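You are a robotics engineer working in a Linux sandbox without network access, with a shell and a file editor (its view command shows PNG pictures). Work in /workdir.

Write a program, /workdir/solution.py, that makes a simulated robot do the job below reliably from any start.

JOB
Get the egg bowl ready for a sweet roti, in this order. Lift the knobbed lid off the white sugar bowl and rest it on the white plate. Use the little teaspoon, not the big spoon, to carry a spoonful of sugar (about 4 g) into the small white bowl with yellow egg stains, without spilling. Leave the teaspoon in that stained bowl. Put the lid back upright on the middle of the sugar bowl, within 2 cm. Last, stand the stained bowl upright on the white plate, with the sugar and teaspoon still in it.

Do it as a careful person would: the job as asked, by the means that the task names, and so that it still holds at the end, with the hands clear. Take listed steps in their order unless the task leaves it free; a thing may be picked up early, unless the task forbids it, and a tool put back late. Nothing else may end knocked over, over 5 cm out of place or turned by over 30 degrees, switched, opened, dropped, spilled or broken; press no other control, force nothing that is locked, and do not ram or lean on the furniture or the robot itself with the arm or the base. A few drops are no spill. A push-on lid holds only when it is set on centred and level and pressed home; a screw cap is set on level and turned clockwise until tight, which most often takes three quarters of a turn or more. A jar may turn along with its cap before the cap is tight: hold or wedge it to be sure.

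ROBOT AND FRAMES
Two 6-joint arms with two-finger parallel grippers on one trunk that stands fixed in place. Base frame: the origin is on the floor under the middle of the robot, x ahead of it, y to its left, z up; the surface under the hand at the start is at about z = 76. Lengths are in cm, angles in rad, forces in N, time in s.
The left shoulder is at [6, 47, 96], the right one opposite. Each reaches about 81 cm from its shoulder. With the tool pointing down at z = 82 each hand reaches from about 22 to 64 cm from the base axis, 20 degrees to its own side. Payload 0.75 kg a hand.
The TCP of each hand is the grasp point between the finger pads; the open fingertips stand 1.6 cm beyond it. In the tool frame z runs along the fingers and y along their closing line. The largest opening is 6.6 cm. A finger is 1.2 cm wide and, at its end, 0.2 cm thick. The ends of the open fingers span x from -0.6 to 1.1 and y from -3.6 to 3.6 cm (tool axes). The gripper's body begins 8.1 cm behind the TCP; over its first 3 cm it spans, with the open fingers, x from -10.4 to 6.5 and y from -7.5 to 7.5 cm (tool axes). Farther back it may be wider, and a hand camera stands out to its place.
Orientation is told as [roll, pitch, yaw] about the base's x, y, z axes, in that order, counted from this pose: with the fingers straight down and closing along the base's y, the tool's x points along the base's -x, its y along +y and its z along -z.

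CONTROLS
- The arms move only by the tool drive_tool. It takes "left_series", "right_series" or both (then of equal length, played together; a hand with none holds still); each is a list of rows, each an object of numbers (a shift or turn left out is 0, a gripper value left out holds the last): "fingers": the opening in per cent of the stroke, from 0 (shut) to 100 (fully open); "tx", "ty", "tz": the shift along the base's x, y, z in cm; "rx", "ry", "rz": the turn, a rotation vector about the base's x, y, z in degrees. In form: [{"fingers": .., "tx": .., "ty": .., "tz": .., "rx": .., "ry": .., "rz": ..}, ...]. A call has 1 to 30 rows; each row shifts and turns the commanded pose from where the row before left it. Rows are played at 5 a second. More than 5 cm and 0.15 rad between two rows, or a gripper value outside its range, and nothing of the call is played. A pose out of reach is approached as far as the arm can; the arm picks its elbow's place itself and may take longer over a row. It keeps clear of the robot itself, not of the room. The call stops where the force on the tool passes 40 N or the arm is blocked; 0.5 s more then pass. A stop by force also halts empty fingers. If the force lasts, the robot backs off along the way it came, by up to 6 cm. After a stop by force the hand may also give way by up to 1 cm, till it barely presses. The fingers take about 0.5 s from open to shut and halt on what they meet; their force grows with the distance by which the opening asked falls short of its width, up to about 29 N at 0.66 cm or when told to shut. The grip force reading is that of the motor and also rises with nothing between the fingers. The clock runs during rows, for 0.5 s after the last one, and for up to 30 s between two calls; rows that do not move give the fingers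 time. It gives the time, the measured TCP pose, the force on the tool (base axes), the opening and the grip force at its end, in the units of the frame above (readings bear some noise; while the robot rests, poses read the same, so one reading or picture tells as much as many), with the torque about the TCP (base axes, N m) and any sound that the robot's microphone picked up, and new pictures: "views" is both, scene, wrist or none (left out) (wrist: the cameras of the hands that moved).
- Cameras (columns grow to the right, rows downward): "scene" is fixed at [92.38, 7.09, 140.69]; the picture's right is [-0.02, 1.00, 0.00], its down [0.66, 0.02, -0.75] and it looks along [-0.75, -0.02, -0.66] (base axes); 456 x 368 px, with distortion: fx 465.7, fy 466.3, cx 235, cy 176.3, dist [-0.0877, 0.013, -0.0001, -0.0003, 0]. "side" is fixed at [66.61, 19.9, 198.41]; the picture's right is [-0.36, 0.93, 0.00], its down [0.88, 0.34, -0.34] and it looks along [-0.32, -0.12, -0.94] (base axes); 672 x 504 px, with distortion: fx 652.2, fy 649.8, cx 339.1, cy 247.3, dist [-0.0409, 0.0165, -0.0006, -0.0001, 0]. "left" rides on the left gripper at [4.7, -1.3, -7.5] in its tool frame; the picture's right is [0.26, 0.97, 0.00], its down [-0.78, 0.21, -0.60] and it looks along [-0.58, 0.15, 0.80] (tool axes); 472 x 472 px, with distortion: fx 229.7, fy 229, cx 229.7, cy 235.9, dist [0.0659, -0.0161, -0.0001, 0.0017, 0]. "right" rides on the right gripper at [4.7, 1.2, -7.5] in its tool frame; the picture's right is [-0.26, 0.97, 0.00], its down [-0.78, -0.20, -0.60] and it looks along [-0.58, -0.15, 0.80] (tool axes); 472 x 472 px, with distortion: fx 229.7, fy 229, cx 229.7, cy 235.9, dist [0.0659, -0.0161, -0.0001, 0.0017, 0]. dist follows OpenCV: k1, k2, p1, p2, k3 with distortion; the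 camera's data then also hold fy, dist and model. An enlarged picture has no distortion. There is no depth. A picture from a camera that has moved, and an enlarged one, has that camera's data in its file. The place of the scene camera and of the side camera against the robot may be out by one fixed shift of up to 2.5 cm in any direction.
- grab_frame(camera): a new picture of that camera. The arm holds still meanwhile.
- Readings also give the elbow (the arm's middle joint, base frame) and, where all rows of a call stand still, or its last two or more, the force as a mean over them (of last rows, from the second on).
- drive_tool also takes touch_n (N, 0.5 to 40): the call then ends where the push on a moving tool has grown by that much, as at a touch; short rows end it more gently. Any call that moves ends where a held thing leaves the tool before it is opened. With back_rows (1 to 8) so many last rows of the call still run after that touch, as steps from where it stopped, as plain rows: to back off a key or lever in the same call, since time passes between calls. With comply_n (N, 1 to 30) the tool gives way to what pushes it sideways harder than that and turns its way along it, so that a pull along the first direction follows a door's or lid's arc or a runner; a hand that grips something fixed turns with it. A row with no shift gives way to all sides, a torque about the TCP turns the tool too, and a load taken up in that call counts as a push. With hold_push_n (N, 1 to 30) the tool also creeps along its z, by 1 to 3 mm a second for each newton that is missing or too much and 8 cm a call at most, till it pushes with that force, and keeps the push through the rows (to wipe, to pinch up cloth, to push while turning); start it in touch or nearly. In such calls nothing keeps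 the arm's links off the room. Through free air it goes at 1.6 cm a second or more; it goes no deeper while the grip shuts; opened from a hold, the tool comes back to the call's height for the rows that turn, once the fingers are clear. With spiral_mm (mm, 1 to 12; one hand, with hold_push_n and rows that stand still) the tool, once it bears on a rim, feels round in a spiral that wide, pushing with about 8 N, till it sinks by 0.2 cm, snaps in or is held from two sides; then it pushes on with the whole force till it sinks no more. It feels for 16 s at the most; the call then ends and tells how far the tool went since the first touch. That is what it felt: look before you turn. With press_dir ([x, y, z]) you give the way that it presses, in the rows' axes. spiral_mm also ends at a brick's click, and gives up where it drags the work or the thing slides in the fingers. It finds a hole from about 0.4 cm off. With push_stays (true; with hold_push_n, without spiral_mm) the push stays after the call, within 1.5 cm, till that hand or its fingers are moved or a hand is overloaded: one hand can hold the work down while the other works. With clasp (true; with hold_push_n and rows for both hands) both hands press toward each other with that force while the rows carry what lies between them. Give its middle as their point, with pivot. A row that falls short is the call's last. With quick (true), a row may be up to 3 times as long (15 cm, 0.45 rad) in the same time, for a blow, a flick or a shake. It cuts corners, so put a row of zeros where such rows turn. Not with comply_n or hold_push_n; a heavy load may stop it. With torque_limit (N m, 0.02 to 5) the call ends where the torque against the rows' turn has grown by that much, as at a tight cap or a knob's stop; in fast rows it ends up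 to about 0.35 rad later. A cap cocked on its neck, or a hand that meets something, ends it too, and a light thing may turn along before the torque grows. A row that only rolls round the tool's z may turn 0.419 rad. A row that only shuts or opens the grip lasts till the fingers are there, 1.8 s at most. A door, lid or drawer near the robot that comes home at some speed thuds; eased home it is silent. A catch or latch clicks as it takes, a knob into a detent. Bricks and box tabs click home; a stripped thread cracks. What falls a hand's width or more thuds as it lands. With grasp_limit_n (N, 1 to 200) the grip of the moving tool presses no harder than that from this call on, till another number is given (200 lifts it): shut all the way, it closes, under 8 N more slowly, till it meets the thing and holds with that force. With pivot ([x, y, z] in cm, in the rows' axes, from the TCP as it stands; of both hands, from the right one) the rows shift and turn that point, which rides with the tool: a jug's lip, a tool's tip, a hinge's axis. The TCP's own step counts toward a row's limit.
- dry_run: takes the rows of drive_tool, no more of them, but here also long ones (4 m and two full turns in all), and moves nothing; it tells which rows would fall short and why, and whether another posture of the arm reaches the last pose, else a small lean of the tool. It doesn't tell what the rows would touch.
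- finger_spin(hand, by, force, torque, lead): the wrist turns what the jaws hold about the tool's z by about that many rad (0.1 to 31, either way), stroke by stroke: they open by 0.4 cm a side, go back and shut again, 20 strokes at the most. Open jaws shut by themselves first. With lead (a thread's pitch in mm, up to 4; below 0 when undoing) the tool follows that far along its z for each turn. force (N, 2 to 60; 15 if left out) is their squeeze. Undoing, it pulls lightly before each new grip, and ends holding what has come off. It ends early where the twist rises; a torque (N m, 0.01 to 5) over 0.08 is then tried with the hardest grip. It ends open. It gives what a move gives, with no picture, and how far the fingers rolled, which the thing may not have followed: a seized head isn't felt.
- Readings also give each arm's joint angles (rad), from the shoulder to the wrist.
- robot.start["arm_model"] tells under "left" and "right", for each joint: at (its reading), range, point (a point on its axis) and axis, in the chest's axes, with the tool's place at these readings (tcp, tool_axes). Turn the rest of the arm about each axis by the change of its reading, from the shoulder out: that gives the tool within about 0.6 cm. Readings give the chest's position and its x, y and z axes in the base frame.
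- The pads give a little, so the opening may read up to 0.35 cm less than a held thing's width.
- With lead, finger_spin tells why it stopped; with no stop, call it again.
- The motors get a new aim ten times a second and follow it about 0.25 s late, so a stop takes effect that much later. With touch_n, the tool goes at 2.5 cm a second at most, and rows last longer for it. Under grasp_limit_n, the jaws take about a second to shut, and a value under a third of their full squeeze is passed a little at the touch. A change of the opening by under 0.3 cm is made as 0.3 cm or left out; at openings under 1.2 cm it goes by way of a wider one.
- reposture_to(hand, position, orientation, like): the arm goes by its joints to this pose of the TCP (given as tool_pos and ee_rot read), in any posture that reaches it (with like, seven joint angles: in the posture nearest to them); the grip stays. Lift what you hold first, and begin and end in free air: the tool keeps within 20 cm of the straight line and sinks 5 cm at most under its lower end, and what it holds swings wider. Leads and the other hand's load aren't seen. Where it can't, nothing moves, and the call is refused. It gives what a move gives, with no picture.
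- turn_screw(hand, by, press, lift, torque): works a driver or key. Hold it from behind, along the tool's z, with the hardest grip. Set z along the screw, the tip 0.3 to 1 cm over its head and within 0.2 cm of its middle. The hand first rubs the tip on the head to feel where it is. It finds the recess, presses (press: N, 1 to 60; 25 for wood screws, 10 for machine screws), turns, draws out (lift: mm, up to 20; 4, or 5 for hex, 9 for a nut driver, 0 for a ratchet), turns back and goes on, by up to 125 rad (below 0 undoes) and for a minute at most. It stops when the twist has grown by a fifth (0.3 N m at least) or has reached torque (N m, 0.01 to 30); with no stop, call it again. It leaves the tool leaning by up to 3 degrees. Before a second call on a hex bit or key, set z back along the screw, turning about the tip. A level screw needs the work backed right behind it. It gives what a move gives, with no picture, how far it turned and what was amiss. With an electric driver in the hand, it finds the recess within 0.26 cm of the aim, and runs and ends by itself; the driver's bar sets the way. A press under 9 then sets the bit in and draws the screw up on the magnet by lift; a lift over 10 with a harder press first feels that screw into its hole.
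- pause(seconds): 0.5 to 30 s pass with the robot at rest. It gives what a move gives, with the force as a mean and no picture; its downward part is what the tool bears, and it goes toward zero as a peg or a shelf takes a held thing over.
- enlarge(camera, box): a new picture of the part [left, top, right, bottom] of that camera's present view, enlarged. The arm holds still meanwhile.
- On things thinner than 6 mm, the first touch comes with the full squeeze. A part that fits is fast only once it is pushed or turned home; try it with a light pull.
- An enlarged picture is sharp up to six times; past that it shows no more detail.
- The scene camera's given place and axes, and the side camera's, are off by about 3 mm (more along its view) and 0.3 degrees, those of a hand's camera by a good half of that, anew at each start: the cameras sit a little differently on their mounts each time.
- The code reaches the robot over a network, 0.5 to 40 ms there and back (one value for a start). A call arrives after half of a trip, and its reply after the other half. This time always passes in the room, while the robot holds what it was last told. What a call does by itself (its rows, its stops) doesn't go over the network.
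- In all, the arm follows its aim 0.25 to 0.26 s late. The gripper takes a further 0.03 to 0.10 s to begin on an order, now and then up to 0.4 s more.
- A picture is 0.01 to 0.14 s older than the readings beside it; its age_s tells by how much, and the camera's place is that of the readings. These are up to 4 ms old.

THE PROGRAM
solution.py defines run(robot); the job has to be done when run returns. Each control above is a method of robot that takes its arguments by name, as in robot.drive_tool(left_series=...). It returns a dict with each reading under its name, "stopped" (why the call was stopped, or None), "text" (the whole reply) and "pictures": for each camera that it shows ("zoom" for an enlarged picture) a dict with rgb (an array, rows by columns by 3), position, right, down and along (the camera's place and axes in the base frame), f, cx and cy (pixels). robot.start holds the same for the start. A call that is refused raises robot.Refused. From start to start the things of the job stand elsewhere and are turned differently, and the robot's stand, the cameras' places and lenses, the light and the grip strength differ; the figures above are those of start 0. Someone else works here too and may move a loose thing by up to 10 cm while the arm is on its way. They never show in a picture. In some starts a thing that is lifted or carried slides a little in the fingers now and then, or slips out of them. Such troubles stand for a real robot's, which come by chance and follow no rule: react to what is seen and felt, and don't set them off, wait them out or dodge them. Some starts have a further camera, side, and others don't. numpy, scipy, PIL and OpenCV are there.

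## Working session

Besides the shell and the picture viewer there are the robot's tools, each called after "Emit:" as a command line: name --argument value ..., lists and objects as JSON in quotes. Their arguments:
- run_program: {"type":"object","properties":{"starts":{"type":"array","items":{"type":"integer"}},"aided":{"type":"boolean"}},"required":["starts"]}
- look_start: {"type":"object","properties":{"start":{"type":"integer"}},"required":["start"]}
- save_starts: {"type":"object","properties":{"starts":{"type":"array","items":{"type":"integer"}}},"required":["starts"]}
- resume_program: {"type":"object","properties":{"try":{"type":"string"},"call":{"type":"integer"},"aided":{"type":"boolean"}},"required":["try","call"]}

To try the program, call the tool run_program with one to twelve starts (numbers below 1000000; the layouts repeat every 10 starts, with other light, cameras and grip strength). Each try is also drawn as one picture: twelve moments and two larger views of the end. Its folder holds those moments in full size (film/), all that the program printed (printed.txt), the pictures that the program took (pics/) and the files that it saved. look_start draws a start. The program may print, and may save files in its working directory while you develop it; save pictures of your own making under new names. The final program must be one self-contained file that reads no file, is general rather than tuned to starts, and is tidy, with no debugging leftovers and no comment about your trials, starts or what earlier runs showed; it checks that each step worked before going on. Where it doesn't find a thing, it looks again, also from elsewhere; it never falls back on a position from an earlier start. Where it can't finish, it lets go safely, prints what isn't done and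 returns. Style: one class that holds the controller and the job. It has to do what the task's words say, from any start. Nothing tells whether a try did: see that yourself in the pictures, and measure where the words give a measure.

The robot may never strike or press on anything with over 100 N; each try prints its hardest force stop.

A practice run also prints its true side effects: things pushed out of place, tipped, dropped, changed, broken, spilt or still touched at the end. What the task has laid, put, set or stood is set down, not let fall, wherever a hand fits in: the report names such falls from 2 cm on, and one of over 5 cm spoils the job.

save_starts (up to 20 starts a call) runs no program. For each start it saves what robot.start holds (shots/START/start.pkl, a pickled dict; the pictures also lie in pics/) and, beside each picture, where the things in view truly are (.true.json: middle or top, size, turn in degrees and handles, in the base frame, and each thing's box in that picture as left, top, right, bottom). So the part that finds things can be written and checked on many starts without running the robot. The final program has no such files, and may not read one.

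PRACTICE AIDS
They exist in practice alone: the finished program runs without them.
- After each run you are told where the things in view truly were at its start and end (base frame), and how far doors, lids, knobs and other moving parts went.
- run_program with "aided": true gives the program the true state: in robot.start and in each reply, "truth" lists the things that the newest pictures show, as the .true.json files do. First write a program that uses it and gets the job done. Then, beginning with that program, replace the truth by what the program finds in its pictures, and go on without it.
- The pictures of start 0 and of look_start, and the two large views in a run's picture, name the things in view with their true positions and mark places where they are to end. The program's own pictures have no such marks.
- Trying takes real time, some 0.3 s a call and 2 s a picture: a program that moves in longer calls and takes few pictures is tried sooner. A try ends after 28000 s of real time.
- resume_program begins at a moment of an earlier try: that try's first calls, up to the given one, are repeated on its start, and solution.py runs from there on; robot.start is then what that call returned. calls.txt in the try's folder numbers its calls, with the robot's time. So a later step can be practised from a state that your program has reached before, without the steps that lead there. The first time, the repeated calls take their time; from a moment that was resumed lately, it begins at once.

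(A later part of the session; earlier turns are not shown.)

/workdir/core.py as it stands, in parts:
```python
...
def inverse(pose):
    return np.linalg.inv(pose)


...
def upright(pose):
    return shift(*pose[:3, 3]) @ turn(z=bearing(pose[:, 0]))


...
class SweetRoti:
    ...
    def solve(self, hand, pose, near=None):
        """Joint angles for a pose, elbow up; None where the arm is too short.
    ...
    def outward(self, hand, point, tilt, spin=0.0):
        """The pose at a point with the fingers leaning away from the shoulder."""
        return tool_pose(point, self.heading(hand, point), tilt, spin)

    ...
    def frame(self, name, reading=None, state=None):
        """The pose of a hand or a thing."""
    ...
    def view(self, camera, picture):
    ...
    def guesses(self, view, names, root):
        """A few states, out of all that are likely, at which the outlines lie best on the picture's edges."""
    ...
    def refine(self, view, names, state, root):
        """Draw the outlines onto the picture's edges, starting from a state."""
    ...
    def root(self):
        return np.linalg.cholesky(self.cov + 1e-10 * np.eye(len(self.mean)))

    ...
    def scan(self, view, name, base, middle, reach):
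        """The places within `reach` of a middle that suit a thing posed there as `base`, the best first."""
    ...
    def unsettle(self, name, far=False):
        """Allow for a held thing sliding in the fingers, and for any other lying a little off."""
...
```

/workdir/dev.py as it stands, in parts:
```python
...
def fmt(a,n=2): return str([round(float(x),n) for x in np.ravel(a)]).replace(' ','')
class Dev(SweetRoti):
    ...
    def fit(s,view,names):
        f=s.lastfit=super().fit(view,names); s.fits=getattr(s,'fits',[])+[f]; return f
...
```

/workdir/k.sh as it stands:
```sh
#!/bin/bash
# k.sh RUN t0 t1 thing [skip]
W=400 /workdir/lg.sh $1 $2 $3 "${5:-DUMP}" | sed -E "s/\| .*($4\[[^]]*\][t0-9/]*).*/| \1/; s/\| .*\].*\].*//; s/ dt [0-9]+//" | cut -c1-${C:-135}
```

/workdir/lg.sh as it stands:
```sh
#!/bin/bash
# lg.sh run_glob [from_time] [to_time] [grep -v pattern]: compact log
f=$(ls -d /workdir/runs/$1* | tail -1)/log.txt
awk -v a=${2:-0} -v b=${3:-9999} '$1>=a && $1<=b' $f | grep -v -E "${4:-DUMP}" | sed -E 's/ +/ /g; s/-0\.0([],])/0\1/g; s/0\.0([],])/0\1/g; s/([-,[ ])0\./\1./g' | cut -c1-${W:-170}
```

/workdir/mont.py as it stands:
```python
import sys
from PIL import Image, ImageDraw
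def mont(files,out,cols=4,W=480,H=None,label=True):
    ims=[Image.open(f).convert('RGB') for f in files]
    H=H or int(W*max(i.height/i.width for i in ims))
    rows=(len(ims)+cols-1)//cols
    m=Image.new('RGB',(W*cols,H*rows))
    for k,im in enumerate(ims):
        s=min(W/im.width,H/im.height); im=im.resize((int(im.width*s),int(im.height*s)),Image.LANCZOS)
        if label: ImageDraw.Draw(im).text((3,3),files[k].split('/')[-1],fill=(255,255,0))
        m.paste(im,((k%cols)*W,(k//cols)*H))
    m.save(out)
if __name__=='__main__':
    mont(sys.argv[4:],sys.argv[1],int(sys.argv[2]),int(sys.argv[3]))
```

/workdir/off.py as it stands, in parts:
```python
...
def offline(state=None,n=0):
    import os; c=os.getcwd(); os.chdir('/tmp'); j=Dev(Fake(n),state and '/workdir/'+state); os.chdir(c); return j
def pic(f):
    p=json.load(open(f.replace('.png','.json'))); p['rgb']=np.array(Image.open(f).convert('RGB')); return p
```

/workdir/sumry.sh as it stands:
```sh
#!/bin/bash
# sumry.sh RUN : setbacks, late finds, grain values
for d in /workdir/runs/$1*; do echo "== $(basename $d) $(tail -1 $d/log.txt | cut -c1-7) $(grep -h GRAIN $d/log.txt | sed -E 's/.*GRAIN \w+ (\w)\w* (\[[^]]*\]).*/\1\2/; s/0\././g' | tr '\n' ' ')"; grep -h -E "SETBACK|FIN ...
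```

Emit:
run_program --starts '[36,63,64,33,43,66,73,76]' --aided true

```text
start 36: the program ran to its end; ended at 360 s after 246 calls; force stops 1, the hardest at 40 N; side effects: none; picture: runs/034_start36/film.png
truly, at the start (base frame, cm): sugar bowl lid middle [43.0, -15.0, 83.6], turned 90.0 degrees; used plate middle [41.3, 22.6, 77.0], turned 150.0 degrees; teaspoon middle [32.3, -0.3, 76.7], turned 86.0 degrees; sugar bowl middle [43.0, -15.0, 79.2], turned 90.0 degrees; small white bowl middle [49.0, -1.9, 79.1], turned 90.0 degrees; steel spoon middle [55.4, -8.8, 76.7], turned 27.0 degrees; eggshell chip middle [52.0, 6.6, 76.2], turned 90.0 degrees; big-blistered roti middle [62.3, -33.2, 80.4]; square steel pan middle [66.0, 7.4, 81.0], turned 56.0 degrees
truly, at the end (base frame, cm): sugar bowl lid middle [43.1, -15.1, 83.6], turned 82.0 degrees; used plate middle [41.3, 22.6, 77.0], turned 150.0 degrees; teaspoon middle [43.6, 19.4, 81.4], turned 126.0 degrees; sugar bowl middle [43.2, -15.1, 79.2], turned 90.0 degrees; small white bowl middle [41.6, 21.9, 79.7], turned 104.0 degrees; dough ball middle [39.5, 49.1, 78.1]; dough ball middle [39.2, 57.6, 78.1]; dough ball middle [47.9, 49.5, 78.1]; dough tray middle [43.5, 58.0, 76.9], turned 92.0 degrees; gas knob middle [29.3, -49.3, 66.0], turned to 0.0 degrees (shut 0.0, open 150.0); dough ball middle [47.6, 58.0, 78.1]; dough ball middle [39.0, 66.2, 78.1]; big-blistered roti middle [62.3, -33.2, 80.4]; dough ball middle [47.4, 66.6, 78.1]; dark-freckled roti middle [61.7, -49.7, 80.3]
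truly, parts that move: gas knob turns from 0 (shut) to 150 (open) degrees: 0 at the start, 0 to 0 on the way, 0 at the end

start 63: the program ran to its end; ended at 301 s after 216 calls; force stops 0; side effects: none; picture: runs/034_start63/film.png
truly, at the start (base frame, cm): sugar bowl lid middle [43.0, -15.0, 83.6], turned 90.0 degrees; used plate middle [41.7, 22.0, 77.0], turned 166.0 degrees; teaspoon middle [32.7, -1.9, 76.7], turned -124.0 degrees; sugar bowl middle [43.0, -15.0, 79.2], turned 90.0 degrees; small white bowl middle [49.0, -1.9, 79.1], turned 90.0 degrees; eggshell chip middle [52.0, 6.6, 76.2], turned 90.0 degrees; steel spoon middle [55.4, -8.8, 76.7], turned 27.0 degrees
truly, at the end (base frame, cm): sugar bowl lid middle [43.1, -15.0, 83.6], turned 94.0 degrees; used plate middle [41.7, 22.0, 77.0], turned 166.0 degrees; teaspoon middle [44.7, 19.3, 81.6], turned 128.0 degrees; sugar bowl middle [43.0, -15.0, 79.2], turned 89.0 degrees; small white bowl middle [41.8, 21.8, 79.7], turned 104.0 degrees; dough ball middle [39.5, 49.1, 78.1]; dough ball middle [39.2, 57.6, 78.1]; dough ball middle [47.9, 49.5, 78.1]; dough tray middle [43.5, 58.0, 76.9], turned 92.0 degrees; gas knob middle [29.3, -49.3, 66.0], turned to 0.0 degrees (shut 0.0, open 150.0); dough ball middle [47.6, 58.0, 78.1]; dough ball middle [39.0, 66.2, 78.1]; dough ball middle [47.4, 66.6, 78.1]; big-blistered roti middle [62.3, -33.2, 80.4]
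truly, parts that move: gas knob turns from 0 (shut) to 150 (open) degrees: 0 at the start, 0 to 0 on the way, 0 at the end

start 64: the program ran to its end; ended at 290 s after 217 calls; force stops 0; side effects: none; picture: runs/034_start64/film.png
truly, at the start (base frame, cm): sugar bowl lid middle [43.0, -20.0, 83.6], turned 90.0 degrees; used plate middle [35.1, 12.2, 77.0], turned -92.0 degrees; teaspoon middle [34.7, -15.9, 76.7], turned -94.0 degrees; sugar bowl middle [43.0, -20.0, 79.2], turned 90.0 degrees; small white bowl middle [49.0, -6.9, 79.1], turned 90.0 degrees; eggshell chip middle [52.0, 1.6, 76.2], turned 90.0 degrees; steel spoon middle [55.4, -13.8, 76.7], turned 27.0 degrees
truly, at the end (base frame, cm): sugar bowl lid middle [43.4, -19.6, 84.1], turned 90.0 degrees; used plate middle [35.1, 12.2, 77.0], turned -92.0 degrees; teaspoon middle [38.3, 13.8, 81.5], turned -172.0 degrees; sugar bowl middle [43.2, -19.8, 79.2], turned 89.0 degrees; small white bowl middle [35.1, 12.4, 79.7], turned 146.0 degrees; dough ball middle [39.5, 44.2, 78.1]; dough ball middle [39.2, 52.6, 78.1]; dough ball middle [47.9, 44.5, 78.1]; dough tray middle [43.5, 53.0, 76.9], turned 92.0 degrees; dough ball middle [38.9, 61.2, 78.1]; dough ball middle [47.6, 53.0, 78.1]; gas knob middle [29.3, -54.2, 66.0], turned to 0.0 degrees (shut 0.0, open 150.0); dough ball middle [47.4, 61.6, 78.1]; big-blistered roti middle [62.3, -38.2, 80.4]
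truly, parts that move: gas knob turns from 0 (shut) to 150 (open) degrees: 0 at the start, 0 to 0 on the way, 0 at the end

start 33: the program ran to its end; ended at 411 s after 301 calls; force stops 0; side effects: none; picture: runs/034_start33/film.png
truly, at the start (base frame, cm): sugar bowl lid middle [43.0, -15.0, 83.6], turned 90.0 degrees; used plate middle [41.7, 22.0, 77.0], turned 166.0 degrees; teaspoon middle [32.7, -1.9, 76.7], turned -124.0 degrees; sugar bowl middle [43.0, -15.0, 79.2], turned 90.0 degrees; small white bowl middle [49.0, -1.9, 79.1], turned 90.0 degrees; eggshell chip middle [52.0, 6.6, 76.2], turned 90.0 degrees; steel spoon middle [55.4, -8.8, 76.7], turned 27.0 degrees; big-blistered roti middle [62.3, -33.2, 80.4]; square steel pan middle [66.0, 7.4, 81.0], turned 56.0 degrees
truly, at the end (base frame, cm): sugar bowl lid middle [43.0, -15.0, 83.6], turned 90.0 degrees; used plate middle [41.7, 22.0, 77.0], turned 166.0 degrees; teaspoon middle [44.7, 20.0, 81.5], turned 137.0 degrees; sugar bowl middle [43.0, -15.0, 79.2], turned 90.0 degrees; small white bowl middle [41.7, 21.8, 79.7], turned 103.0 degrees; dough ball middle [39.5, 49.1, 78.1]; dough ball middle [39.2, 57.6, 78.1]; dough ball middle [47.9, 49.5, 78.1]; dough tray middle [43.5, 58.0, 76.9], turned 92.0 degrees; gas knob middle [29.3, -49.3, 66.0], turned to 0.0 degrees (shut 0.0, open 150.0); dough ball middle [47.6, 58.0, 78.1]; dough ball middle [39.0, 66.2, 78.1]; dough ball middle [47.4, 66.6, 78.1]; big-blistered roti middle [62.3, -33.2, 80.4]
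truly, parts that move: gas knob turns from 0 (shut) to 150 (open) degrees: 0 at the start, 0 to 0 on the way, 0 at the end

start 43: the program ran to its end; ended at 299 s after 212 calls; force stops 0; side effects: none; picture: runs/034_start43/film.png
truly, at the start (base frame, cm): sugar bowl lid middle [43.0, -15.0, 83.6], turned 90.0 degrees; used plate middle [41.7, 22.0, 77.0], turned 166.0 degrees; teaspoon middle [32.7, -1.9, 76.7], turned -124.0 degrees; sugar bowl middle [43.0, -15.0, 79.2], turned 90.0 degrees; small white bowl middle [49.0, -1.9, 79.1], turned 90.0 degrees; eggshell chip middle [52.0, 6.6, 76.2], turned 90.0 degrees; steel spoon middle [55.4, -8.8, 76.7], turned 27.0 degrees
truly, at the end (base frame, cm): sugar bowl lid middle [43.1, -14.9, 83.6], turned 94.0 degrees; used plate middle [41.7, 22.0, 77.0], turned 166.0 degrees; teaspoon middle [45.0, 19.2, 81.7], turned 134.0 degrees; sugar bowl middle [43.0, -15.0, 79.2], turned 90.0 degrees; small white bowl middle [41.9, 22.0, 79.7], turned 106.0 degrees; dough ball middle [39.5, 49.2, 78.1]; dough ball middle [39.2, 57.6, 78.1]; dough ball middle [47.9, 49.5, 78.1]; dough tray middle [43.5, 58.0, 76.9], turned 92.0 degrees; gas knob middle [29.3, -49.2, 66.0], turned to 0.0 degrees (shut 0.0, open 150.0); dough ball middle [47.6, 58.0, 78.1]; dough ball middle [38.9, 66.2, 78.1]; dough ball middle [47.4, 66.6, 78.1]; big-blistered roti middle [62.3, -33.2, 80.4]
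truly, parts that move: gas knob turns from 0 (shut) to 150 (open) degrees: 0 at the start, 0 to 0 on the way, 0 at the end

start 66: the program ran to its end; ended at 254 s after 181 calls; force stops 0; side effects: none; picture: runs/034_start66/film.png
truly, at the start (base frame, cm): sugar bowl lid middle [43.0, -15.0, 83.6], turned 90.0 degrees; used plate middle [41.3, 22.6, 77.0], turned 150.0 degrees; teaspoon middle [32.3, -0.3, 76.7], turned 86.0 degrees; sugar bowl middle [43.0, -15.0, 79.2], turned 90.0 degrees; small white bowl middle [49.0, -1.9, 79.1], turned 90.0 degrees; eggshell chip middle [52.0, 6.6, 76.2], turned 90.0 degrees; steel spoon middle [55.4, -8.8, 76.7], turned 27.0 degrees; big-blistered roti middle [62.3, -33.2, 80.4]; square steel pan middle [66.0, 7.4, 81.0], turned 56.0 degrees; dough ball middle [39.5, 49.1, 78.1]
truly, at the end (base frame, cm): sugar bowl lid middle [43.0, -15.1, 83.6], turned 90.0 degrees; used plate middle [41.3, 22.6, 77.0], turned 150.0 degrees; teaspoon middle [44.5, 20.0, 81.6], turned 143.0 degrees; sugar bowl middle [43.0, -15.0, 79.2], turned 90.0 degrees; small white bowl middle [41.5, 22.4, 79.7], turned 107.0 degrees; dough ball middle [39.5, 49.1, 78.1]; dough ball middle [39.2, 57.6, 78.1]; dough ball middle [47.9, 49.5, 78.1]; dough tray middle [43.5, 58.0, 76.9], turned 92.0 degrees; gas knob middle [29.3, -49.3, 66.0], turned to 0.0 degrees (shut 0.0, open 150.0); dough ball middle [47.6, 58.0, 78.1]; dough ball middle [39.0, 66.2, 78.1]; big-blistered roti middle [62.3, -33.2, 80.4]; dough ball middle [47.4, 66.6, 78.1]; dark-freckled roti middle [61.7, -49.7, 80.3]
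truly, parts that move: gas knob turns from 0 (shut) to 150 (open) degrees: 0 at the start, 0 to 0 on the way, 0 at the end

start 73: the program ran to its end; ended at 300 s after 214 calls; force stops 0; side effects: none; picture: runs/034_start73/film.png
truly, at the start (base frame, cm): sugar bowl lid middle [43.0, -15.0, 83.6], turned 90.0 degrees; used plate middle [41.7, 22.0, 77.0], turned 166.0 degrees; teaspoon middle [32.7, -1.9, 76.7], turned -124.0 degrees; sugar bowl middle [43.0, -15.0, 79.2], turned 90.0 degrees; small white bowl middle [49.0, -1.9, 79.1], turned 90.0 degrees; eggshell chip middle [52.0, 6.6, 76.2], turned 90.0 degrees; steel spoon middle [55.4, -8.8, 76.7], turned 27.0 degrees; big-blistered roti middle [62.3, -33.2, 80.4]; square steel pan middle [66.0, 7.4, 81.0], turned 56.0 degrees; dough ball middle [39.5, 49.1, 78.1]; dough ball middle [47.9, 49.5, 78.1]; dark-freckled roti middle [61.7, -49.7, 80.3]; fried dough scrap middle [76.6, -18.1, 79.8], turned 90.0 degrees
truly, at the end (base frame, cm): sugar bowl lid middle [43.0, -15.1, 83.6], turned 84.0 degrees; used plate middle [41.7, 22.0, 77.0], turned 166.0 degrees; teaspoon middle [44.0, 19.5, 81.4], turned 129.0 degrees; sugar bowl middle [43.0, -15.0, 79.2], turned 90.0 degrees; small white bowl middle [41.8, 22.0, 79.7], turned 104.0 degrees; dough ball middle [39.5, 49.1, 78.1]; dough ball middle [39.2, 57.6, 78.1]; dough ball middle [47.9, 49.5, 78.1]; dough tray middle [43.5, 58.0, 76.9], turned 92.0 degrees; gas knob middle [29.3, -49.3, 66.0], turned to 0.0 degrees (shut 0.0, open 150.0); dough ball middle [47.6, 58.0, 78.1]; dough ball middle [39.0, 66.2, 78.1]; dough ball middle [47.4, 66.6, 78.1]; big-blistered roti middle [62.3, -33.2, 80.4]
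truly, parts that move: gas knob turns from 0 (shut) to 150 (open) degrees: 0 at the start, 0 to 0 on the way, 0 at the end

start 76: the program ran to its end; ended at 264 s after 197 calls; force stops 0; side effects: none; picture: runs/034_start76/film.png
truly, at the start (base frame, cm): sugar bowl lid middle [43.0, -15.0, 83.6], turned 90.0 degrees; used plate middle [41.3, 22.6, 77.0], turned 150.0 degrees; teaspoon middle [32.3, -0.3, 76.7], turned 86.0 degrees; sugar bowl middle [43.0, -15.0, 79.2], turned 90.0 degrees; small white bowl middle [49.0, -1.9, 79.1], turned 90.0 degrees; eggshell chip middle [52.0, 6.6, 76.2], turned 90.0 degrees; steel spoon middle [55.4, -8.8, 76.7], turned 27.0 degrees; square steel pan middle [66.0, 7.4, 81.0], turned 56.0 degrees; big-blistered roti middle [62.3, -33.2, 80.4]; dough ball middle [39.5, 49.1, 78.1]
truly, at the end (base frame, cm): sugar bowl lid middle [43.1, -15.0, 83.6], turned 89.0 degrees; used plate middle [41.3, 22.6, 77.0], turned 150.0 degrees; teaspoon middle [44.3, 20.1, 81.5], turned 139.0 degrees; sugar bowl middle [43.0, -15.0, 79.2], turned 90.0 degrees; small white bowl middle [41.5, 22.4, 79.7], turned 105.0 degrees; dough ball middle [39.5, 49.1, 78.1]; dough ball middle [39.2, 57.6, 78.1]; dough ball middle [47.9, 49.5, 78.1]; dough tray middle [43.5, 58.0, 76.9], turned 92.0 degrees; gas knob middle [29.3, -49.3, 66.0], turned to 0.0 degrees (shut 0.0, open 150.0); dough ball middle [47.6, 58.0, 78.1]; dough ball middle [39.0, 66.2, 78.1]; big-blistered roti middle [62.3, -33.2, 80.4]; dough ball middle [47.4, 66.6, 78.1]; dark-freckled roti middle [61.7, -49.7, 80.3]
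truly, parts that move: gas knob turns from 0 (shut) to 150 (open) degrees: 0 at the start, 0 to 0 on the way, 0 at the end
```

```bash
cd /workdir && N=9 ./sumry.sh 034; for d in runs/034*; do echo -n "$(basename $d) "; awk '/> serve/{f=1} f' $d/log.txt | grep -oE "IN\[[^]]*\]|bowl\[[^]]*\]t[0-9/]*" | sed 's/bowl\[[^]]*\]//' | uniq | tr '\n' ' ' | cut -c1-150; echo; done
```

```text
== 034_start33  408.4  p[.017,.014] s[.127,.153] s[.138,.145] b[.014] 
 131.5 FIND 36 scene bowl True .90/1.0 .89/1.0 .38/0.8 .29/1.0 .61/0.4 .44/0.7 .46/0.6 [46.1,2.8,76.0] None
 131.5 SETBACK pick the egg bowl is not where it was
 174.9 SETBACK pick the fingers missed the teaspoon
 214.1 SETBACK pick the fingers missed the teaspoon
 311.6 FIND 78 scene spoon False .45/1.0 .68/1.0 .45/1.0 .43/1.0 .42/1.0 .39/0.5 
 402.8 FIND 105 scene spoon False .30/1.0 .32/1.0 .23/1.0 .28/1.0 
 408.4 FIND 112 scene spoon False .36/1.0 .27/1.0 .30/1.0 .25/1.0 
 408.4 FIND 118 scene spoon False .34/1.0 .28/1.0 .26/1.0 .23/0.9 
== 034_start36  358.5  p[.02,.022] s[.072,.121] s[.102,.14] b[.004,.002] 
 165.5 SETBACK lay_spoon the right arm was stopped: stopped in row 4 (right hand): the force on the tool passed its limit at 40 N 
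 241.5 FIND 66 scene lid True .29/1.0 .39/1.0 .21/1.0 .81/1.0 [43.3,-15.8,82.3] pot
== 034_start43  298.2  p[.014,.013] s[.063,.126] s[.096,.135] b[.01,.006] 
== 034_start63  298.3  p[.015,.018] s[.148,.128] s[.137,.132] b[.007,.016] 
 201.8 FIND 53 scene spoon True .51/0.9 .64/0.8 .52/1.0 .64/0.8 .49/0.9 .17/1.0 .57/1.0 [52.9,-6.2,80.6] bowl
 292.5 FIND 80 scene spoon False .18/0.9 .23/0.9 .27/0.8 .18/1.0 
 298.3 FIND 87 scene spoon False .18/0.9 .26/0.9 .23/0.9 .27/0.9 
 298.3 FIND 93 scene spoon False .18/0.9 .26/0.8 .22/0.9 .26/0.9 
== 034_start64  287.8  p[.01,.013] s[.123,.138] s[.119,.138] b[.018,.02] 
 213.6 SETBACK set_down the teaspoon is not where it was
 231.2 FIND 71 scene pot True .75/1.0 .34/1.0 .36/1.0 .35/1.0 [42.7,-19.7,76.0] None
== 034_start66  253.1  p[.016] s[.091,.137] s[.088,.134] b[.002,.002] 
== 034_start73  299.4  p[.012,.02] s[.099,.128] s[.117,.124] b[.003,.012] 
== 034_start76  261.3  p[.016,.013] s[.12,.138] s[.117,.137] b[.013,.012] 
 255.4 FIND 76 scene spoon False .30/1.0 .24/1.0 .28/0.9 .36/1.0 
 261.3 FIND 83 scene spoon False .25/1.0 .23/1.0 .24/0.9 .37/1.0 
 261.3 FIND 89 scene spoon False .29/1.0 .26/1.0 .29/0.9 .36/1.0 
034_start33 t4/5 IN[-0.6,-4.4,4.0] t4/5 IN[-0.6,-4.4,4.0] IN[-0.8,-4.4,4.0] 

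034_start36 t2/4 IN[-0.1,-4.3,4.2] t4/4 IN[-0.1,-4.3,4.2] t1/1 IN[-0.3,-4.3,4.2] t1/1 IN[-0.3,-4.3,4.2] 

034_start43 t4/5 IN[-0.3,-4.4,3.7] t5/5 IN[-0.3,-4.4,3.7] t2/1 IN[-0.5,-4.4,3.8] t1/1 IN[-0.5,-4.4,3.8] 

034_start63 t0/5 IN[-0.5,-4.4,4.3] t6/5 IN[-0.5,-4.4,4.3] t0/2 IN[-0.7,-4.4,4.2] t1/2 IN[-0.7,-4.4,4.2] 

034_start64 t0/6 IN[-0.2,3.4,5.2] t4/6 IN[-0.2,3.4,5.2] t2/6 IN[-0.0,3.3,5.2] t3/6 IN[-0.0,3.3,5.2] t6/6 IN[-0.0,3.3,5.2] 

034_start66 t1/4 IN[-0.1,-4.3,4.3] t4/4 IN[-0.1,-4.3,4.3] IN[-0.3,-4.3,4.3] 

034_start73 t4/5 IN[-0.4,-4.4,3.9] t4/5 IN[-0.4,-4.4,3.9] t0/1 IN[-0.6,-4.4,3.9] t0/1 IN[-0.6,-4.4,3.9] 

034_start76 t4/5 IN[0.0,-4.4,4.9] t4/5 IN[0.0,-4.4,4.9] t2/1 IN[-0.1,-4.3,5.0] t1/1 IN[-0.1,-4.3,5.0] 
```

```bash
cd /workdir && ./k.sh 034_start36 135 250 spoon "DUMP|GRAIN" | cut -c1-125 | head -70
```

```text
 141.5 go r [42.9,-8.6,85.4] err [0,-.01,.08] F [-10,-9.0,2.0] w .68
 141.5 obs 47 right bowl .52/82 lid .64/114 -pot .32/52 -plate .43/62 st 2.5 n2 | spoon[.5,-.3,.1]t3/3
 141.5 obs 48 scene bowl .67/143 pot .82/102 -plate .98/13 spoon .59/109 st 1.5 n1 | spoon[.4,-.2,0]t2/3
 141.5 obs 49 side bowl .92/73 pot .74/120 plate .99/18 spoon .55/99 st .7 n1 | spoon[.4,-.3,0]t2/3
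 151.6 go r [49.4,-9.0,86.2] err [.01,-.07,-.04] F [4.0,2.0,6.0] w .68
 151.6 > lay_spoon -30
 151.6 obs 50 right -bowl .22/27 -pot .00/2 st .1 n2 | spoon[.1,0,.2]t81/80
 151.6 obs 51 scene bowl .68/142 pot .81/85 spoon .52/153 st 1.4 n1 | spoon[.4,-.1,.1]t82/80
 151.6 obs 52 side bowl .89/72 -plate 1.00/13 spoon .54/149 st .8 n1 | spoon[.3,-.2,0]t81/80
 159.5 go r [51.9,-8.3,86.6] err [.06,-.06,.02] F [-9.0,-9.0,1.0] w .68
 160.7 go r [51.9,-8.3,85.6] err [.01,.03,.05] F [3.0,2.0,5.0] w .68
 162.4 grip r 2.0 1.98
 164.2 go r [50.9,-9.2,88.9] err [.01,0,.15] F [16.0,14.0,-4.0] w 1.98
 165.5 SETBACK lay_spoon the right arm was stopped: stopped in row 4 (right hand): the force on the tool passed its limit at 
 165.5 PRINT Setback: the right arm was stopped: stopped in row 4 (right hand): the force on the tool passed its limit at 40 
 165.5 > regroup
 167.8 grip l 6.6 6.61
 173.6 go l [25.0,38.0,102.0] err [-.44,-.21,.62] F [9.0,-6.0,4.0] w 6.61
 174.8 grip r 2 1.98
 177.1 go r [49.1,-10.9,92.3] err [-.03,-.05,.13] F [16.0,14.0,-2.0] w 1.98
 178.6 go r [47.3,-12.5,98.5] err [-.04,.11,.41] F [14.0,12.0,0] w 1.98
 180.6 grip r 6.6 6.61
 181.4 grip r 6.6 6.61
 186.4 go r [25.0,-38.0,102.0] err [-.11,-.08,.02] F [11.0,6.0,3.0] w 6.61
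 186.4 obs 53 scene bowl .65/142 lid .87/107 pot .83/132 plate .98/73 spoon .53/142 st 1.4 n1 | spoon[.8,-1.4,.4]t37/35
 186.4 > add_sugar
 186.4 obs 54 scene bowl .69/142 pot .87/132 plate .99/22 spoon .41/140 st .5 n1 | spoon[.8,-1.4,.4]t37/35
 186.4 obs 55 scene bowl .65/142 lid .88/106 pot .84/132 plate .98/73 spoon .53/140 st .5 n1 | spoon[.8,-1.4,.4]t38/35
 186.4 > move lid pot
 186.4 obs 56 scene bowl .67/142 pot .87/132 spoon .40/140 st .8 n1 | spoon[.8,-1.4,.5]t38/35
 186.4 obs 57 scene lid .89/107 plate .92/73 st .4 n1 | spoon[.8,-1.4,.5]t38/35
 186.4 > pick left lid [.91] .0
 186.4 > sight_in left
 191.4 go l [39.8,23.6,90.1] err [-.52,-.3,.57] F [2.0,-2.0,8.0] w 6.61
 191.4 obs 58 left bowl .69/116 lid .73/49 pot .64/61 plate .72/35 spoon .49/48 st .8 n2 | spoon[.8,-1.3,.5]t38/35
 193.4 grip l 4.0 3.99
 200.6 go l [39.1,24.1,82.7] err [-.17,-.23,.16] F [-8.0,3.0,7.0] w 3.99
 200.6 obs 59 left -bowl .49/33 lid .70/114 -pot .64/15 plate .91/47 st .6 n1 | spoon[.8,-1.3,.5]t38/35
 203.4 go l [40.8,22.9,81.2] err [-.09,-.02,.03] F [3.0,-3.0,2.0] w 3.99
 203.4 obs 60 left bowl .59/23 lid .52/120 plate .87/27 st 1.0 n1 | spoon[.9,-1.3,.5]t37/35
 207.7 go l [41.8,22.3,80.2] err [-.05,-.14,.05] F [6.0,-2.0,-2.0] w 3.99
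 209.4 grip l 0 1.79
 209.4 > set_down left pot
 222.6 go l [43.1,-15.2,87.8] err [-.16,.06,-.76] F [-15.0,27.0,1.0] w 1.79
 225.5 go l [43.1,-15.2,87.8] err [-.05,-.12,-.02] F [13.0,-23.0,-6.0] w 1.79
 225.5 obs 61 left lid .67/86 pot .58/58 -spoon .00/8 st 2.2 n1 | spoon[.9,-1.3,.5]t37/35
 231.4 go l [43.3,-15.5,86.4] err [-.1,-.05,-.01] F [-1.0,3.0,-8.0] w 1.79
 231.4 obs 62 left lid .68/87 pot .58/66 -spoon .33/8 st 1.3 n1 | spoon[.8,-1.2,.5]t39/35
 232.7 go l [43.3,-15.5,86.2] err [-.14,-.02,.02] F [3.0,-6.0,3.0] w 1.79
 234.3 go l [43.3,-15.5,85.1] err [-.08,-.24,.85] F [-8.0,14.0,7.0] w 1.75
 236.4 grip l 3.1 3.08
 239.2 go l [41.8,-13.4,88.1] err [-.04,-.1,.27] F [14.0,-25.0,-5.0] w 3.08
 240.5 go l [41.4,-12.9,93.8] err [-.28,-.04,-.09] F [-2.0,2.0,-9.0] w 3.08
 241.5 grip l 6.6 6.57
 241.5 obs 63 left lid .77/71 -pot .81/13 st 3.6 n3 | spoon[.8,-1.2,.5]t39/35
 241.5 obs 64 scene bowl .68/143 -lid .35/93 pot .64/69 spoon .55/129 st 2.0 n2 | spoon[.2,-.2,-.1]t37/35
 241.5 obs 65 scene bowl .68/143 -lid .34/92 pot .67/71 spoon .57/128 st .7 n1 | spoon[.2,-.1,0]t37/35
 241.5 FIND 66 scene lid True .29/1.0 .39/1.0 .21/1.0 .81/1.0 [43.3,-15.8,82.3] pot
 241.5 > pick right lid [.38] .0
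```

```bash
cd /workdir && ./k.sh 034_start33 150 235 spoon "DUMP|GRAIN" | cut -c1-125 | head -70
```

```text
 152.8 go r [33.1,-4.4,87.9] err [.21,.46,.41] F [-3.0,-4.0,4.0] w 6.6
 152.8 obs 40 right bowl .65/135 lid .62/125 plate .64/111 spoon .47/113 st 3.2 n2 | spoon[.6,-.2,0]t17/3
 154.9 grip r 2.0 2.04
 158.2 go r [32.7,-5.2,80.5] err [-.04,-.14,.04] F [-2.0,-2.0,5.0] w 2.04
 158.2 obs 41 right -bowl .31/46 -lid .44/48 plate .53/26 st 2.1 n1 | spoon[.6,-.2,0]t17/3
 158.2 obs 42 scene bowl .91/118 lid .81/107 pot .77/142 plate .99/55 spoon .46/141 st 1.1 n2 | spoon[.5,-.2,0]t15/3
 160.3 go r [33.2,-3.4,78.8] err [.06,.01,.08] F [-5.0,-11.0,7.0] w 2.04
 160.3 obs 43 right -bowl .43/31 -lid .34/30 plate .87/25 st .7 n1 | spoon[.5,-.2,0]t15/3
 160.3 obs 44 scene bowl .91/118 lid .80/107 pot .77/142 plate .99/54 spoon .55/101 st .6 n1 | spoon[.4,-.3,0]t14/3
 162.4 go r [33.6,-2.5,78.8] err [.1,.1,.1] F [-8.0,-10,6.0] w 2.04
 163.7 go r [33.6,-2.5,78.4] err [.05,.02,.07] F [0,3.0,5.0] w 2.04
 164.8 go r [33.6,-2.5,78.2] err [.01,.05,.07] F [-5.0,-4.0,6.0] w 2.02
 165.8 go r [33.6,-2.5,77.9] err [.19,.15,.36] F [-5.0,-8.0,10] w 2.06
 167.1 go r [33.6,-2.5,78.4] err [-.09,-.22,-.02] F [9.0,10,-13.0] w 2.04
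 168.8 grip r 0 .0
 170.1 grip r 2.0 2.01
 172.2 go r [32.7,-5.2,80.9] err [-.02,-.14,-.2] F [7.0,11.0,-11.0] w 2.01
 173.8 go r [34.3,-5.3,86.5] err [.05,-.06,-.13] F [6.0,4.0,-9.0] w 2.01
 174.9 grip r 6.6 6.56
 174.9 SETBACK pick the fingers missed the teaspoon
 174.9 PRINT Setback: the fingers missed the teaspoon.
 174.9 > regroup
 177.1 grip l 6.6 6.54
 178.2 grip r 6.6 6.56
 180.3 go r [33.2,-7.8,88.7] err [-.07,-.19,.07] F [9.0,11.0,-8.0] w 6.56
 181.8 go r [34.3,-8.8,94.8] err [-.12,-.2,-.16] F [5.0,0,-6.0] w 6.56
 182.6 grip r 6.6 6.56
 183.3 grip r 6.6 6.56
 187.7 go r [25.0,-38.0,102.0] err [.09,.05,.03] F [1.0,3.0,-9.0] w 6.56
 187.7 obs 45 scene bowl .87/118 lid .82/107 pot .87/170 plate .98/78 spoon .49/151 st 3.1 n2 | spoon[.1,1.2,0]t20/13
 187.7 > add_sugar
 187.7 obs 46 scene bowl .91/118 lid .82/107 pot .74/111 plate .98/61 spoon .54/151 st 1.8 n1 | spoon[.1,1.0,-.1]t23/13
 187.7 > take_spoon
 187.7 obs 47 scene bowl .92/118 lid .80/107 pot .73/116 plate .99/61 spoon .54/151 st .7 n1 | spoon[.1,1.0,-.1]t23/13
 187.7 > pick right spoon [-2.8,.73]
 187.7 > sight_in right
 193.3 go r [34.8,-2.7,88.5] err [.06,.04,.23] F [-8.0,-11.0,3.0] w 6.56
 193.3 obs 48 right bowl .66/118 lid .57/126 plate .69/91 spoon .54/114 st 1.9 n2 | spoon[.6,.4,0]t18/13
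 195.6 grip r 2.0 2.01
 198.1 go r [35.7,-3.8,81.2] err [.25,.03,.24] F [-11.0,-8.0,5.0] w 2.01
 198.1 obs 49 right bowl .61/45 plate .59/40 st 1.8 n2 | spoon[.6,.4,0]t18/13
 198.1 obs 50 scene bowl .84/119 lid .81/107 pot .73/135 plate .99/61 spoon .63/51 st .7 n1 | spoon[.5,.2,0]t17/13
 201.2 go r [35.8,-2.4,79.2] err [.04,-.01,-.05] F [-6.0,-4.0,-1.0] w 2.01
 201.2 obs 51 right bowl .61/28 plate .89/34 st .9 n2 | spoon[.5,.2,0]t17/13
 201.2 obs 52 scene bowl .85/119 lid .82/107 pot .77/143 plate .99/61 spoon .65/54 st .6 n1 | spoon[.5,.1,0]t16/13
 203.2 go r [35.9,-1.5,79.1] err [.15,0,.15] F [-10,-10,6.0] w 2.01
 204.5 go r [35.9,-1.5,78.6] err [-.01,-.15,-.15] F [2.0,1.0,5.0] w 2.01
 205.6 go r [35.9,-1.5,78.4] err [.06,.1,.16] F [-5.0,-6.0,6.0] w 2.01
 206.7 go r [35.9,-1.5,78.6] err [.05,.03,.08] F [8.0,10,-9.0] w 2.01
 208.4 grip r 0 .0
 209.7 grip r 2.0 2.01
 211.7 go r [35.6,-3.7,81.4] err [-.04,-.09,-.27] F [10,12.0,-11.0] w 2.01
 213.2 go r [35.5,-2.6,88.2] err [-.05,-.09,-.18] F [0,1.0,-10] w 2.01
 214.1 grip r 6.6 6.56
 214.1 SETBACK pick the fingers missed the teaspoon
 214.1 PRINT Setback: the fingers missed the teaspoon.
 214.1 > regroup
 216.3 grip l 6.6 6.54
 217.4 grip r 6.6 6.56
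 219.4 go r [35.3,-5.1,90.7] err [-.13,-.12,-.19] F [10,10,-8.0] w 6.56
 220.9 go r [34.2,-4.9,97.4] err [.06,-.09,-.12] F [7.0,6.0,-7.0] w 6.56
 221.6 grip r 6.6 6.56
 222.3 grip r 6.6 6.56
 227.1 go r [25.0,-38.0,102.0] err [-.14,.09,-.16] F [11.0,7.0,3.0] w 6.56
 227.1 obs 53 scene bowl .87/119 lid .82/107 pot .88/170 plate .98/78 spoon .72/145 st 1.4 n1 | spoon[.3,0,0]t15/13
 227.1 > add_sugar
 227.1 obs 54 scene bowl .92/119 lid .82/107 pot .75/142 plate .98/59 spoon .70/147 st .8 n1 | spoon[.3,0,0]t14/13
 227.1 > take_spoon
 227.1 obs 55 scene bowl .92/119 lid .81/107 pot .76/142 plate .98/60 spoon .68/147 st .3 n1 | spoon[.3,.1,0]t14/13
 227.1 > pick right spoon [-2.8,.73]
```

```bash
cd /workdir && grep -E "obs|grip|FIND|>" runs/034_start33/log.txt | awk '$1>70 && $1<160' | sed -E 's/ +/ /g; s/ (bowl|plate|lid)\[[^]]*\][t0-9/]*//g; s/ -?(bowl|plate|lid|pot) [0-9./]+//g; s/0\./\./g' | cut -c1-130; python3 mont.py /tmp/m.png 3 500 runs/034_start33/o039*.jpg runs/034_start33/o040_right.jpg runs/034_start33/o042_scene.jpg
```

```text
 76.2 obs 28 left spoon .66/135 st 1.7 n1 | spoon[.2,-.5,-.0]t4/0 pot[.4,-.3,.0] r-4
 78.0 grip l 2.0 1.97
 79.8 obs 29 left spoon .69/97 st .9 n1 | spoon[.2,-.5,-.0]t2/0 pot[.4,-.3,.0] r-2
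 85.1 obs 30 left spoon .68/86 st 1.2 n2 | spoon[.1,-.6,-.0]t3/0 pot[.4,-.3,.0] r-3
 93.8 grip l 0 .49
 102.7 obs 31 left spoon .80/46 st 1.6 n2 | spoon[.3,-.0,.0]t0/2 pot[.4,-.3,.0] r0 IN[-.3,-.4,.7]
 109.5 grip l 1.8 1.67
 113.7 grip l 6.6 6.54
 113.7 obs 32 scene spoon .57/140 st 1.6 n3 | spoon[.5,-.2,-.0]t2/3 pot[.2,-.3,.0] r-2
 113.7 > pick right spoon [-2.8,.73]
 121.0 > sight_in right
 125.6 obs 33 right spoon .60/128 st 2.3 n5 | spoon[.3,.3,-.1]t23/3 pot[.3,-.3,.0] r-23
 131.5 obs 34 right spoon .48/116 st 1.8 n5 | spoon[.8,-.2,-.0]t16/3 pot[.4,-.3,.0] r-16
 131.5 obs 35 scene spoon .43/149 st .7 n3 | spoon[.8,-.1,-.0]t17/3 pot[.4,-.2,.0] r-17
 131.5 FIND 36 scene bowl True .90/1.0 .89/1.0 .38/.8 .29/1.0 .61/.4 .44/.7 .46/.6 [46.1,2.8,76.0] None
 131.5 > regroup
 136.3 grip l 6.6 6.54
 137.4 grip r 6.6 6.6
 141.8 grip r 6.6 6.6
 142.5 grip r 6.6 6.6
 146.9 obs 37 scene spoon .43/149 st .8 n2 | spoon[.8,-.1,-.0]t16/3 pot[.4,-.2,.0] r-16
 146.9 > add_sugar
 146.9 obs 38 scene spoon .46/149 st .7 n1 | spoon[.8,-.1,-.0]t16/3 pot[.4,-.2,.0] r-16
 146.9 > take_spoon
 146.9 obs 39 scene spoon .50/149 st .4 n1 | spoon[.8,-.0,-.0]t17/3 pot[.4,-.2,.0] r-17
 146.9 > pick right spoon [-2.8,.84]
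 146.9 > sight_in right
 152.8 obs 40 right spoon .47/113 st 3.2 n2 | spoon[.6,-.2,-.0]t17/3 pot[.3,-.2,.0] r-17
 154.9 grip r 2.0 2.04
 158.2 obs 41 right st 2.1 n1 | spoon[.6,-.2,-.0]t17/3 pot[.3,-.3,.0] r-17
 158.2 obs 42 scene spoon .46/141 st 1.1 n2 | spoon[.5,-.2,-.0]t15/3 pot[.3,-.3,.0] r-15
```

View /tmp/m.png

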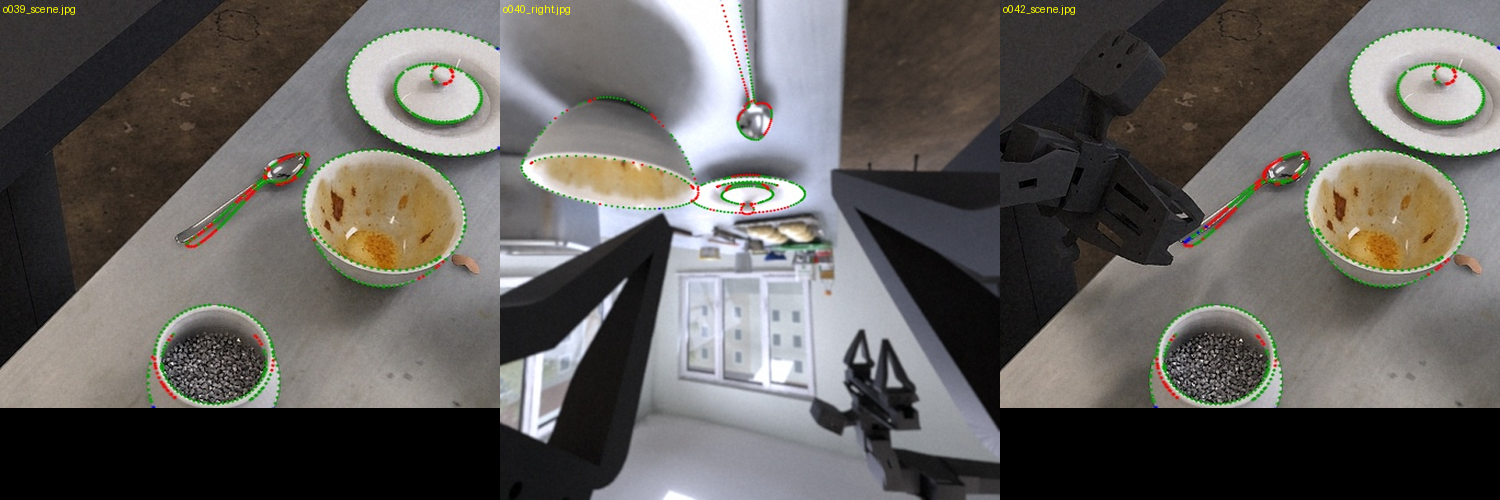

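```bash
cd /workdir && cat off.py; ls runs/034_start33/*.pkl runs/034_start33/pics | tr '\n' ' ' | cut -c1-900; grep -n DUMP runs/034_start33/log.txt; grep -n "146\.[0-9] s" runs/034_start33/calls.txt; cat runs/034_start33/pics/$(ls runs/034_start33/pics | grep right.json | head -2 | tail -1) | tr -d ' \n' | cut -c1-500
```

```text
from dev import *
from PIL import Image
class Fake:
    def __init__(s,n=0): s.start=pickle.load(open('/workdir/shots/%d/start.pkl'%n,'rb'))
def offline(state=None,n=0):
    import os; c=os.getcwd(); os.chdir('/tmp'); j=Dev(Fake(n),state and '/workdir/'+state); os.chdir(c); return j
def pic(f):
    p=json.load(open(f.replace('.png','.json'))); p['rgb']=np.array(Image.open(f).convert('RGB')); return p
runs/034_start33/load1.pkl runs/034_start33/load2.pkl runs/034_start33/load3.pkl runs/034_start33/load4.pkl runs/034_start33/state_01move.pkl runs/034_start33/state_02add_sugar.pkl runs/034_start33/state_03add_sugar.pkl runs/034_start33/state_04add_sugar.pkl runs/034_start33/state_05add_sugar.pkl runs/034_start33/state_06scoop.pkl runs/034_start33/state_07pour.pkl runs/034_start33/state_08move.pkl runs/034_start33/state_09serve.pkl runs/034_start33/state_10move.pkl runs/034_start33/state_11serve.pkl runs/034_start33/state_12move.pkl  runs/034_start33/pics: 000_left.json 000_left.png 000_right.json 000_right.png 000_scene.json 000_scene.png 000_side.json 000_side.png 006_zoom.json 006_zoom.png 007_zoom.json 007_zoom.png 009_zoom.json 009_zoom.png 010_zoom.json 010_zoom.png 011_zoom.json 011_zoom.png 012_zoom.json 012_zoom.png 014_zoom.json 014_zoom.png 015_zoom.json 015_zoom.png 016_zoom.
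21:  10.4 DUMP 01move
55:  64.5 DUMP 02add_sugar
106: 146.9 DUMP 03add_sugar
143: 187.7 DUMP 04add_sugar
179: 227.1 DUMP 05add_sugar
203: 249.5  DUMP 06scoop
219: 278.8  DUMP 07pour
245: 311.6 DUMP 08move
277: 365.1 DUMP 09serve
279: 365.1  DUMP 10move
324: 408.4  DUMP 11serve
326: 408.4   DUMP 12move
94:94 146.9 s drive_tool
95:95 146.9 s enlarge
{"position":[36.46,-19.41,105.13],"right":[-0.4291,0.9032,0.0012],"down":[0.7215,0.3419,0.6021],"along":[0.5434,0.2593,-0.7984],"f":229.7,"cx":229.7,"cy":235.9,"fy":229.0,"dist":[0.0659,-0.0161,-0.0001,0.0017,0],"model":"radial","age_s":0.079}
```

```bash
cd /workdir && df -h /workdir | tail -1; du -sh runs; ls runs/034_start33/pics | grep -E "^(09[4-9])" | tr '\n' ' '; cat > t11.py <<'E'
from off import *
j=offline('runs/034_start33/state_03add_sugar.pkl')
for h in HANDS: j.now[h+'_joint angles']=np.insert(j.solve(h,j.outward(h,np.array([25,-38*MIRROR[h][0],102]),0)),2,0)
v=j.view('scene',pic('runs/034_start33/pics/096_zoom.png'))
names=list(j.things); j.just_seen=set()
f=j.fit(v,names); print('plain',fmt([f.match['spoon'],f.score]))
j.unsettle('spoon',far=True); root=j.root()
for g in j.guesses(v,names,root):
    f=j.refine(v,names,g,root); print('guess',fmt([f.match['spoon'],f.score,f.strain]),fmt(f.state[SLOTS['spoon']]))
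last=upright(j.frame('spoon'))
for sc,pose in j.scan(v,'spoon',np.eye(4),np.r_[last[:2,3],TABLE],2)[:3]:
    d=inverse(j.things['spoon'].pose)@pose; st=j.mean.copy(); st[SLOTS['spoon']]=np.r_[d[:3,3],Rotation.from_matrix(d[:3,:3]).as_rotvec()]
    f=j.refine(v,names,st,root); print('scan',fmt([sc,f.match['spoon'],f.score,f.strain]),fmt(f.state[SLOTS['spoon']]))
print(fmt(j.mean[SLOTS['spoon']]), fmt(np.sqrt(np.diag(j.cov))[SLOTS['spoon']]))
E
python3 t11.py
```

```text
/dev/vda        252G  3.7G   78G   5% /
2.2G	runs
096_zoom.json 096_zoom.png plain [0.47,238.77]
guess [0.45,235.63,1.47] [-0.63,-0.28,-0.0,-0.38,0.0,0.1]
guess [0.5,240.46,2.09] [-0.62,-0.55,-0.0,-0.4,0.0,-0.07]
guess [0.48,235.14,2.44] [-2.02,-0.27,-0.0,-0.23,0.0,-0.03]
scan [0.89,0.66,261.06,2.0] [-0.08,-0.09,-0.0,-0.09,0.0,-0.0]
[0.04,-0.65,-0.0,-0.28,0.0,0.08] [1.24,0.56,0.0,0.18,0.0,0.09]
```

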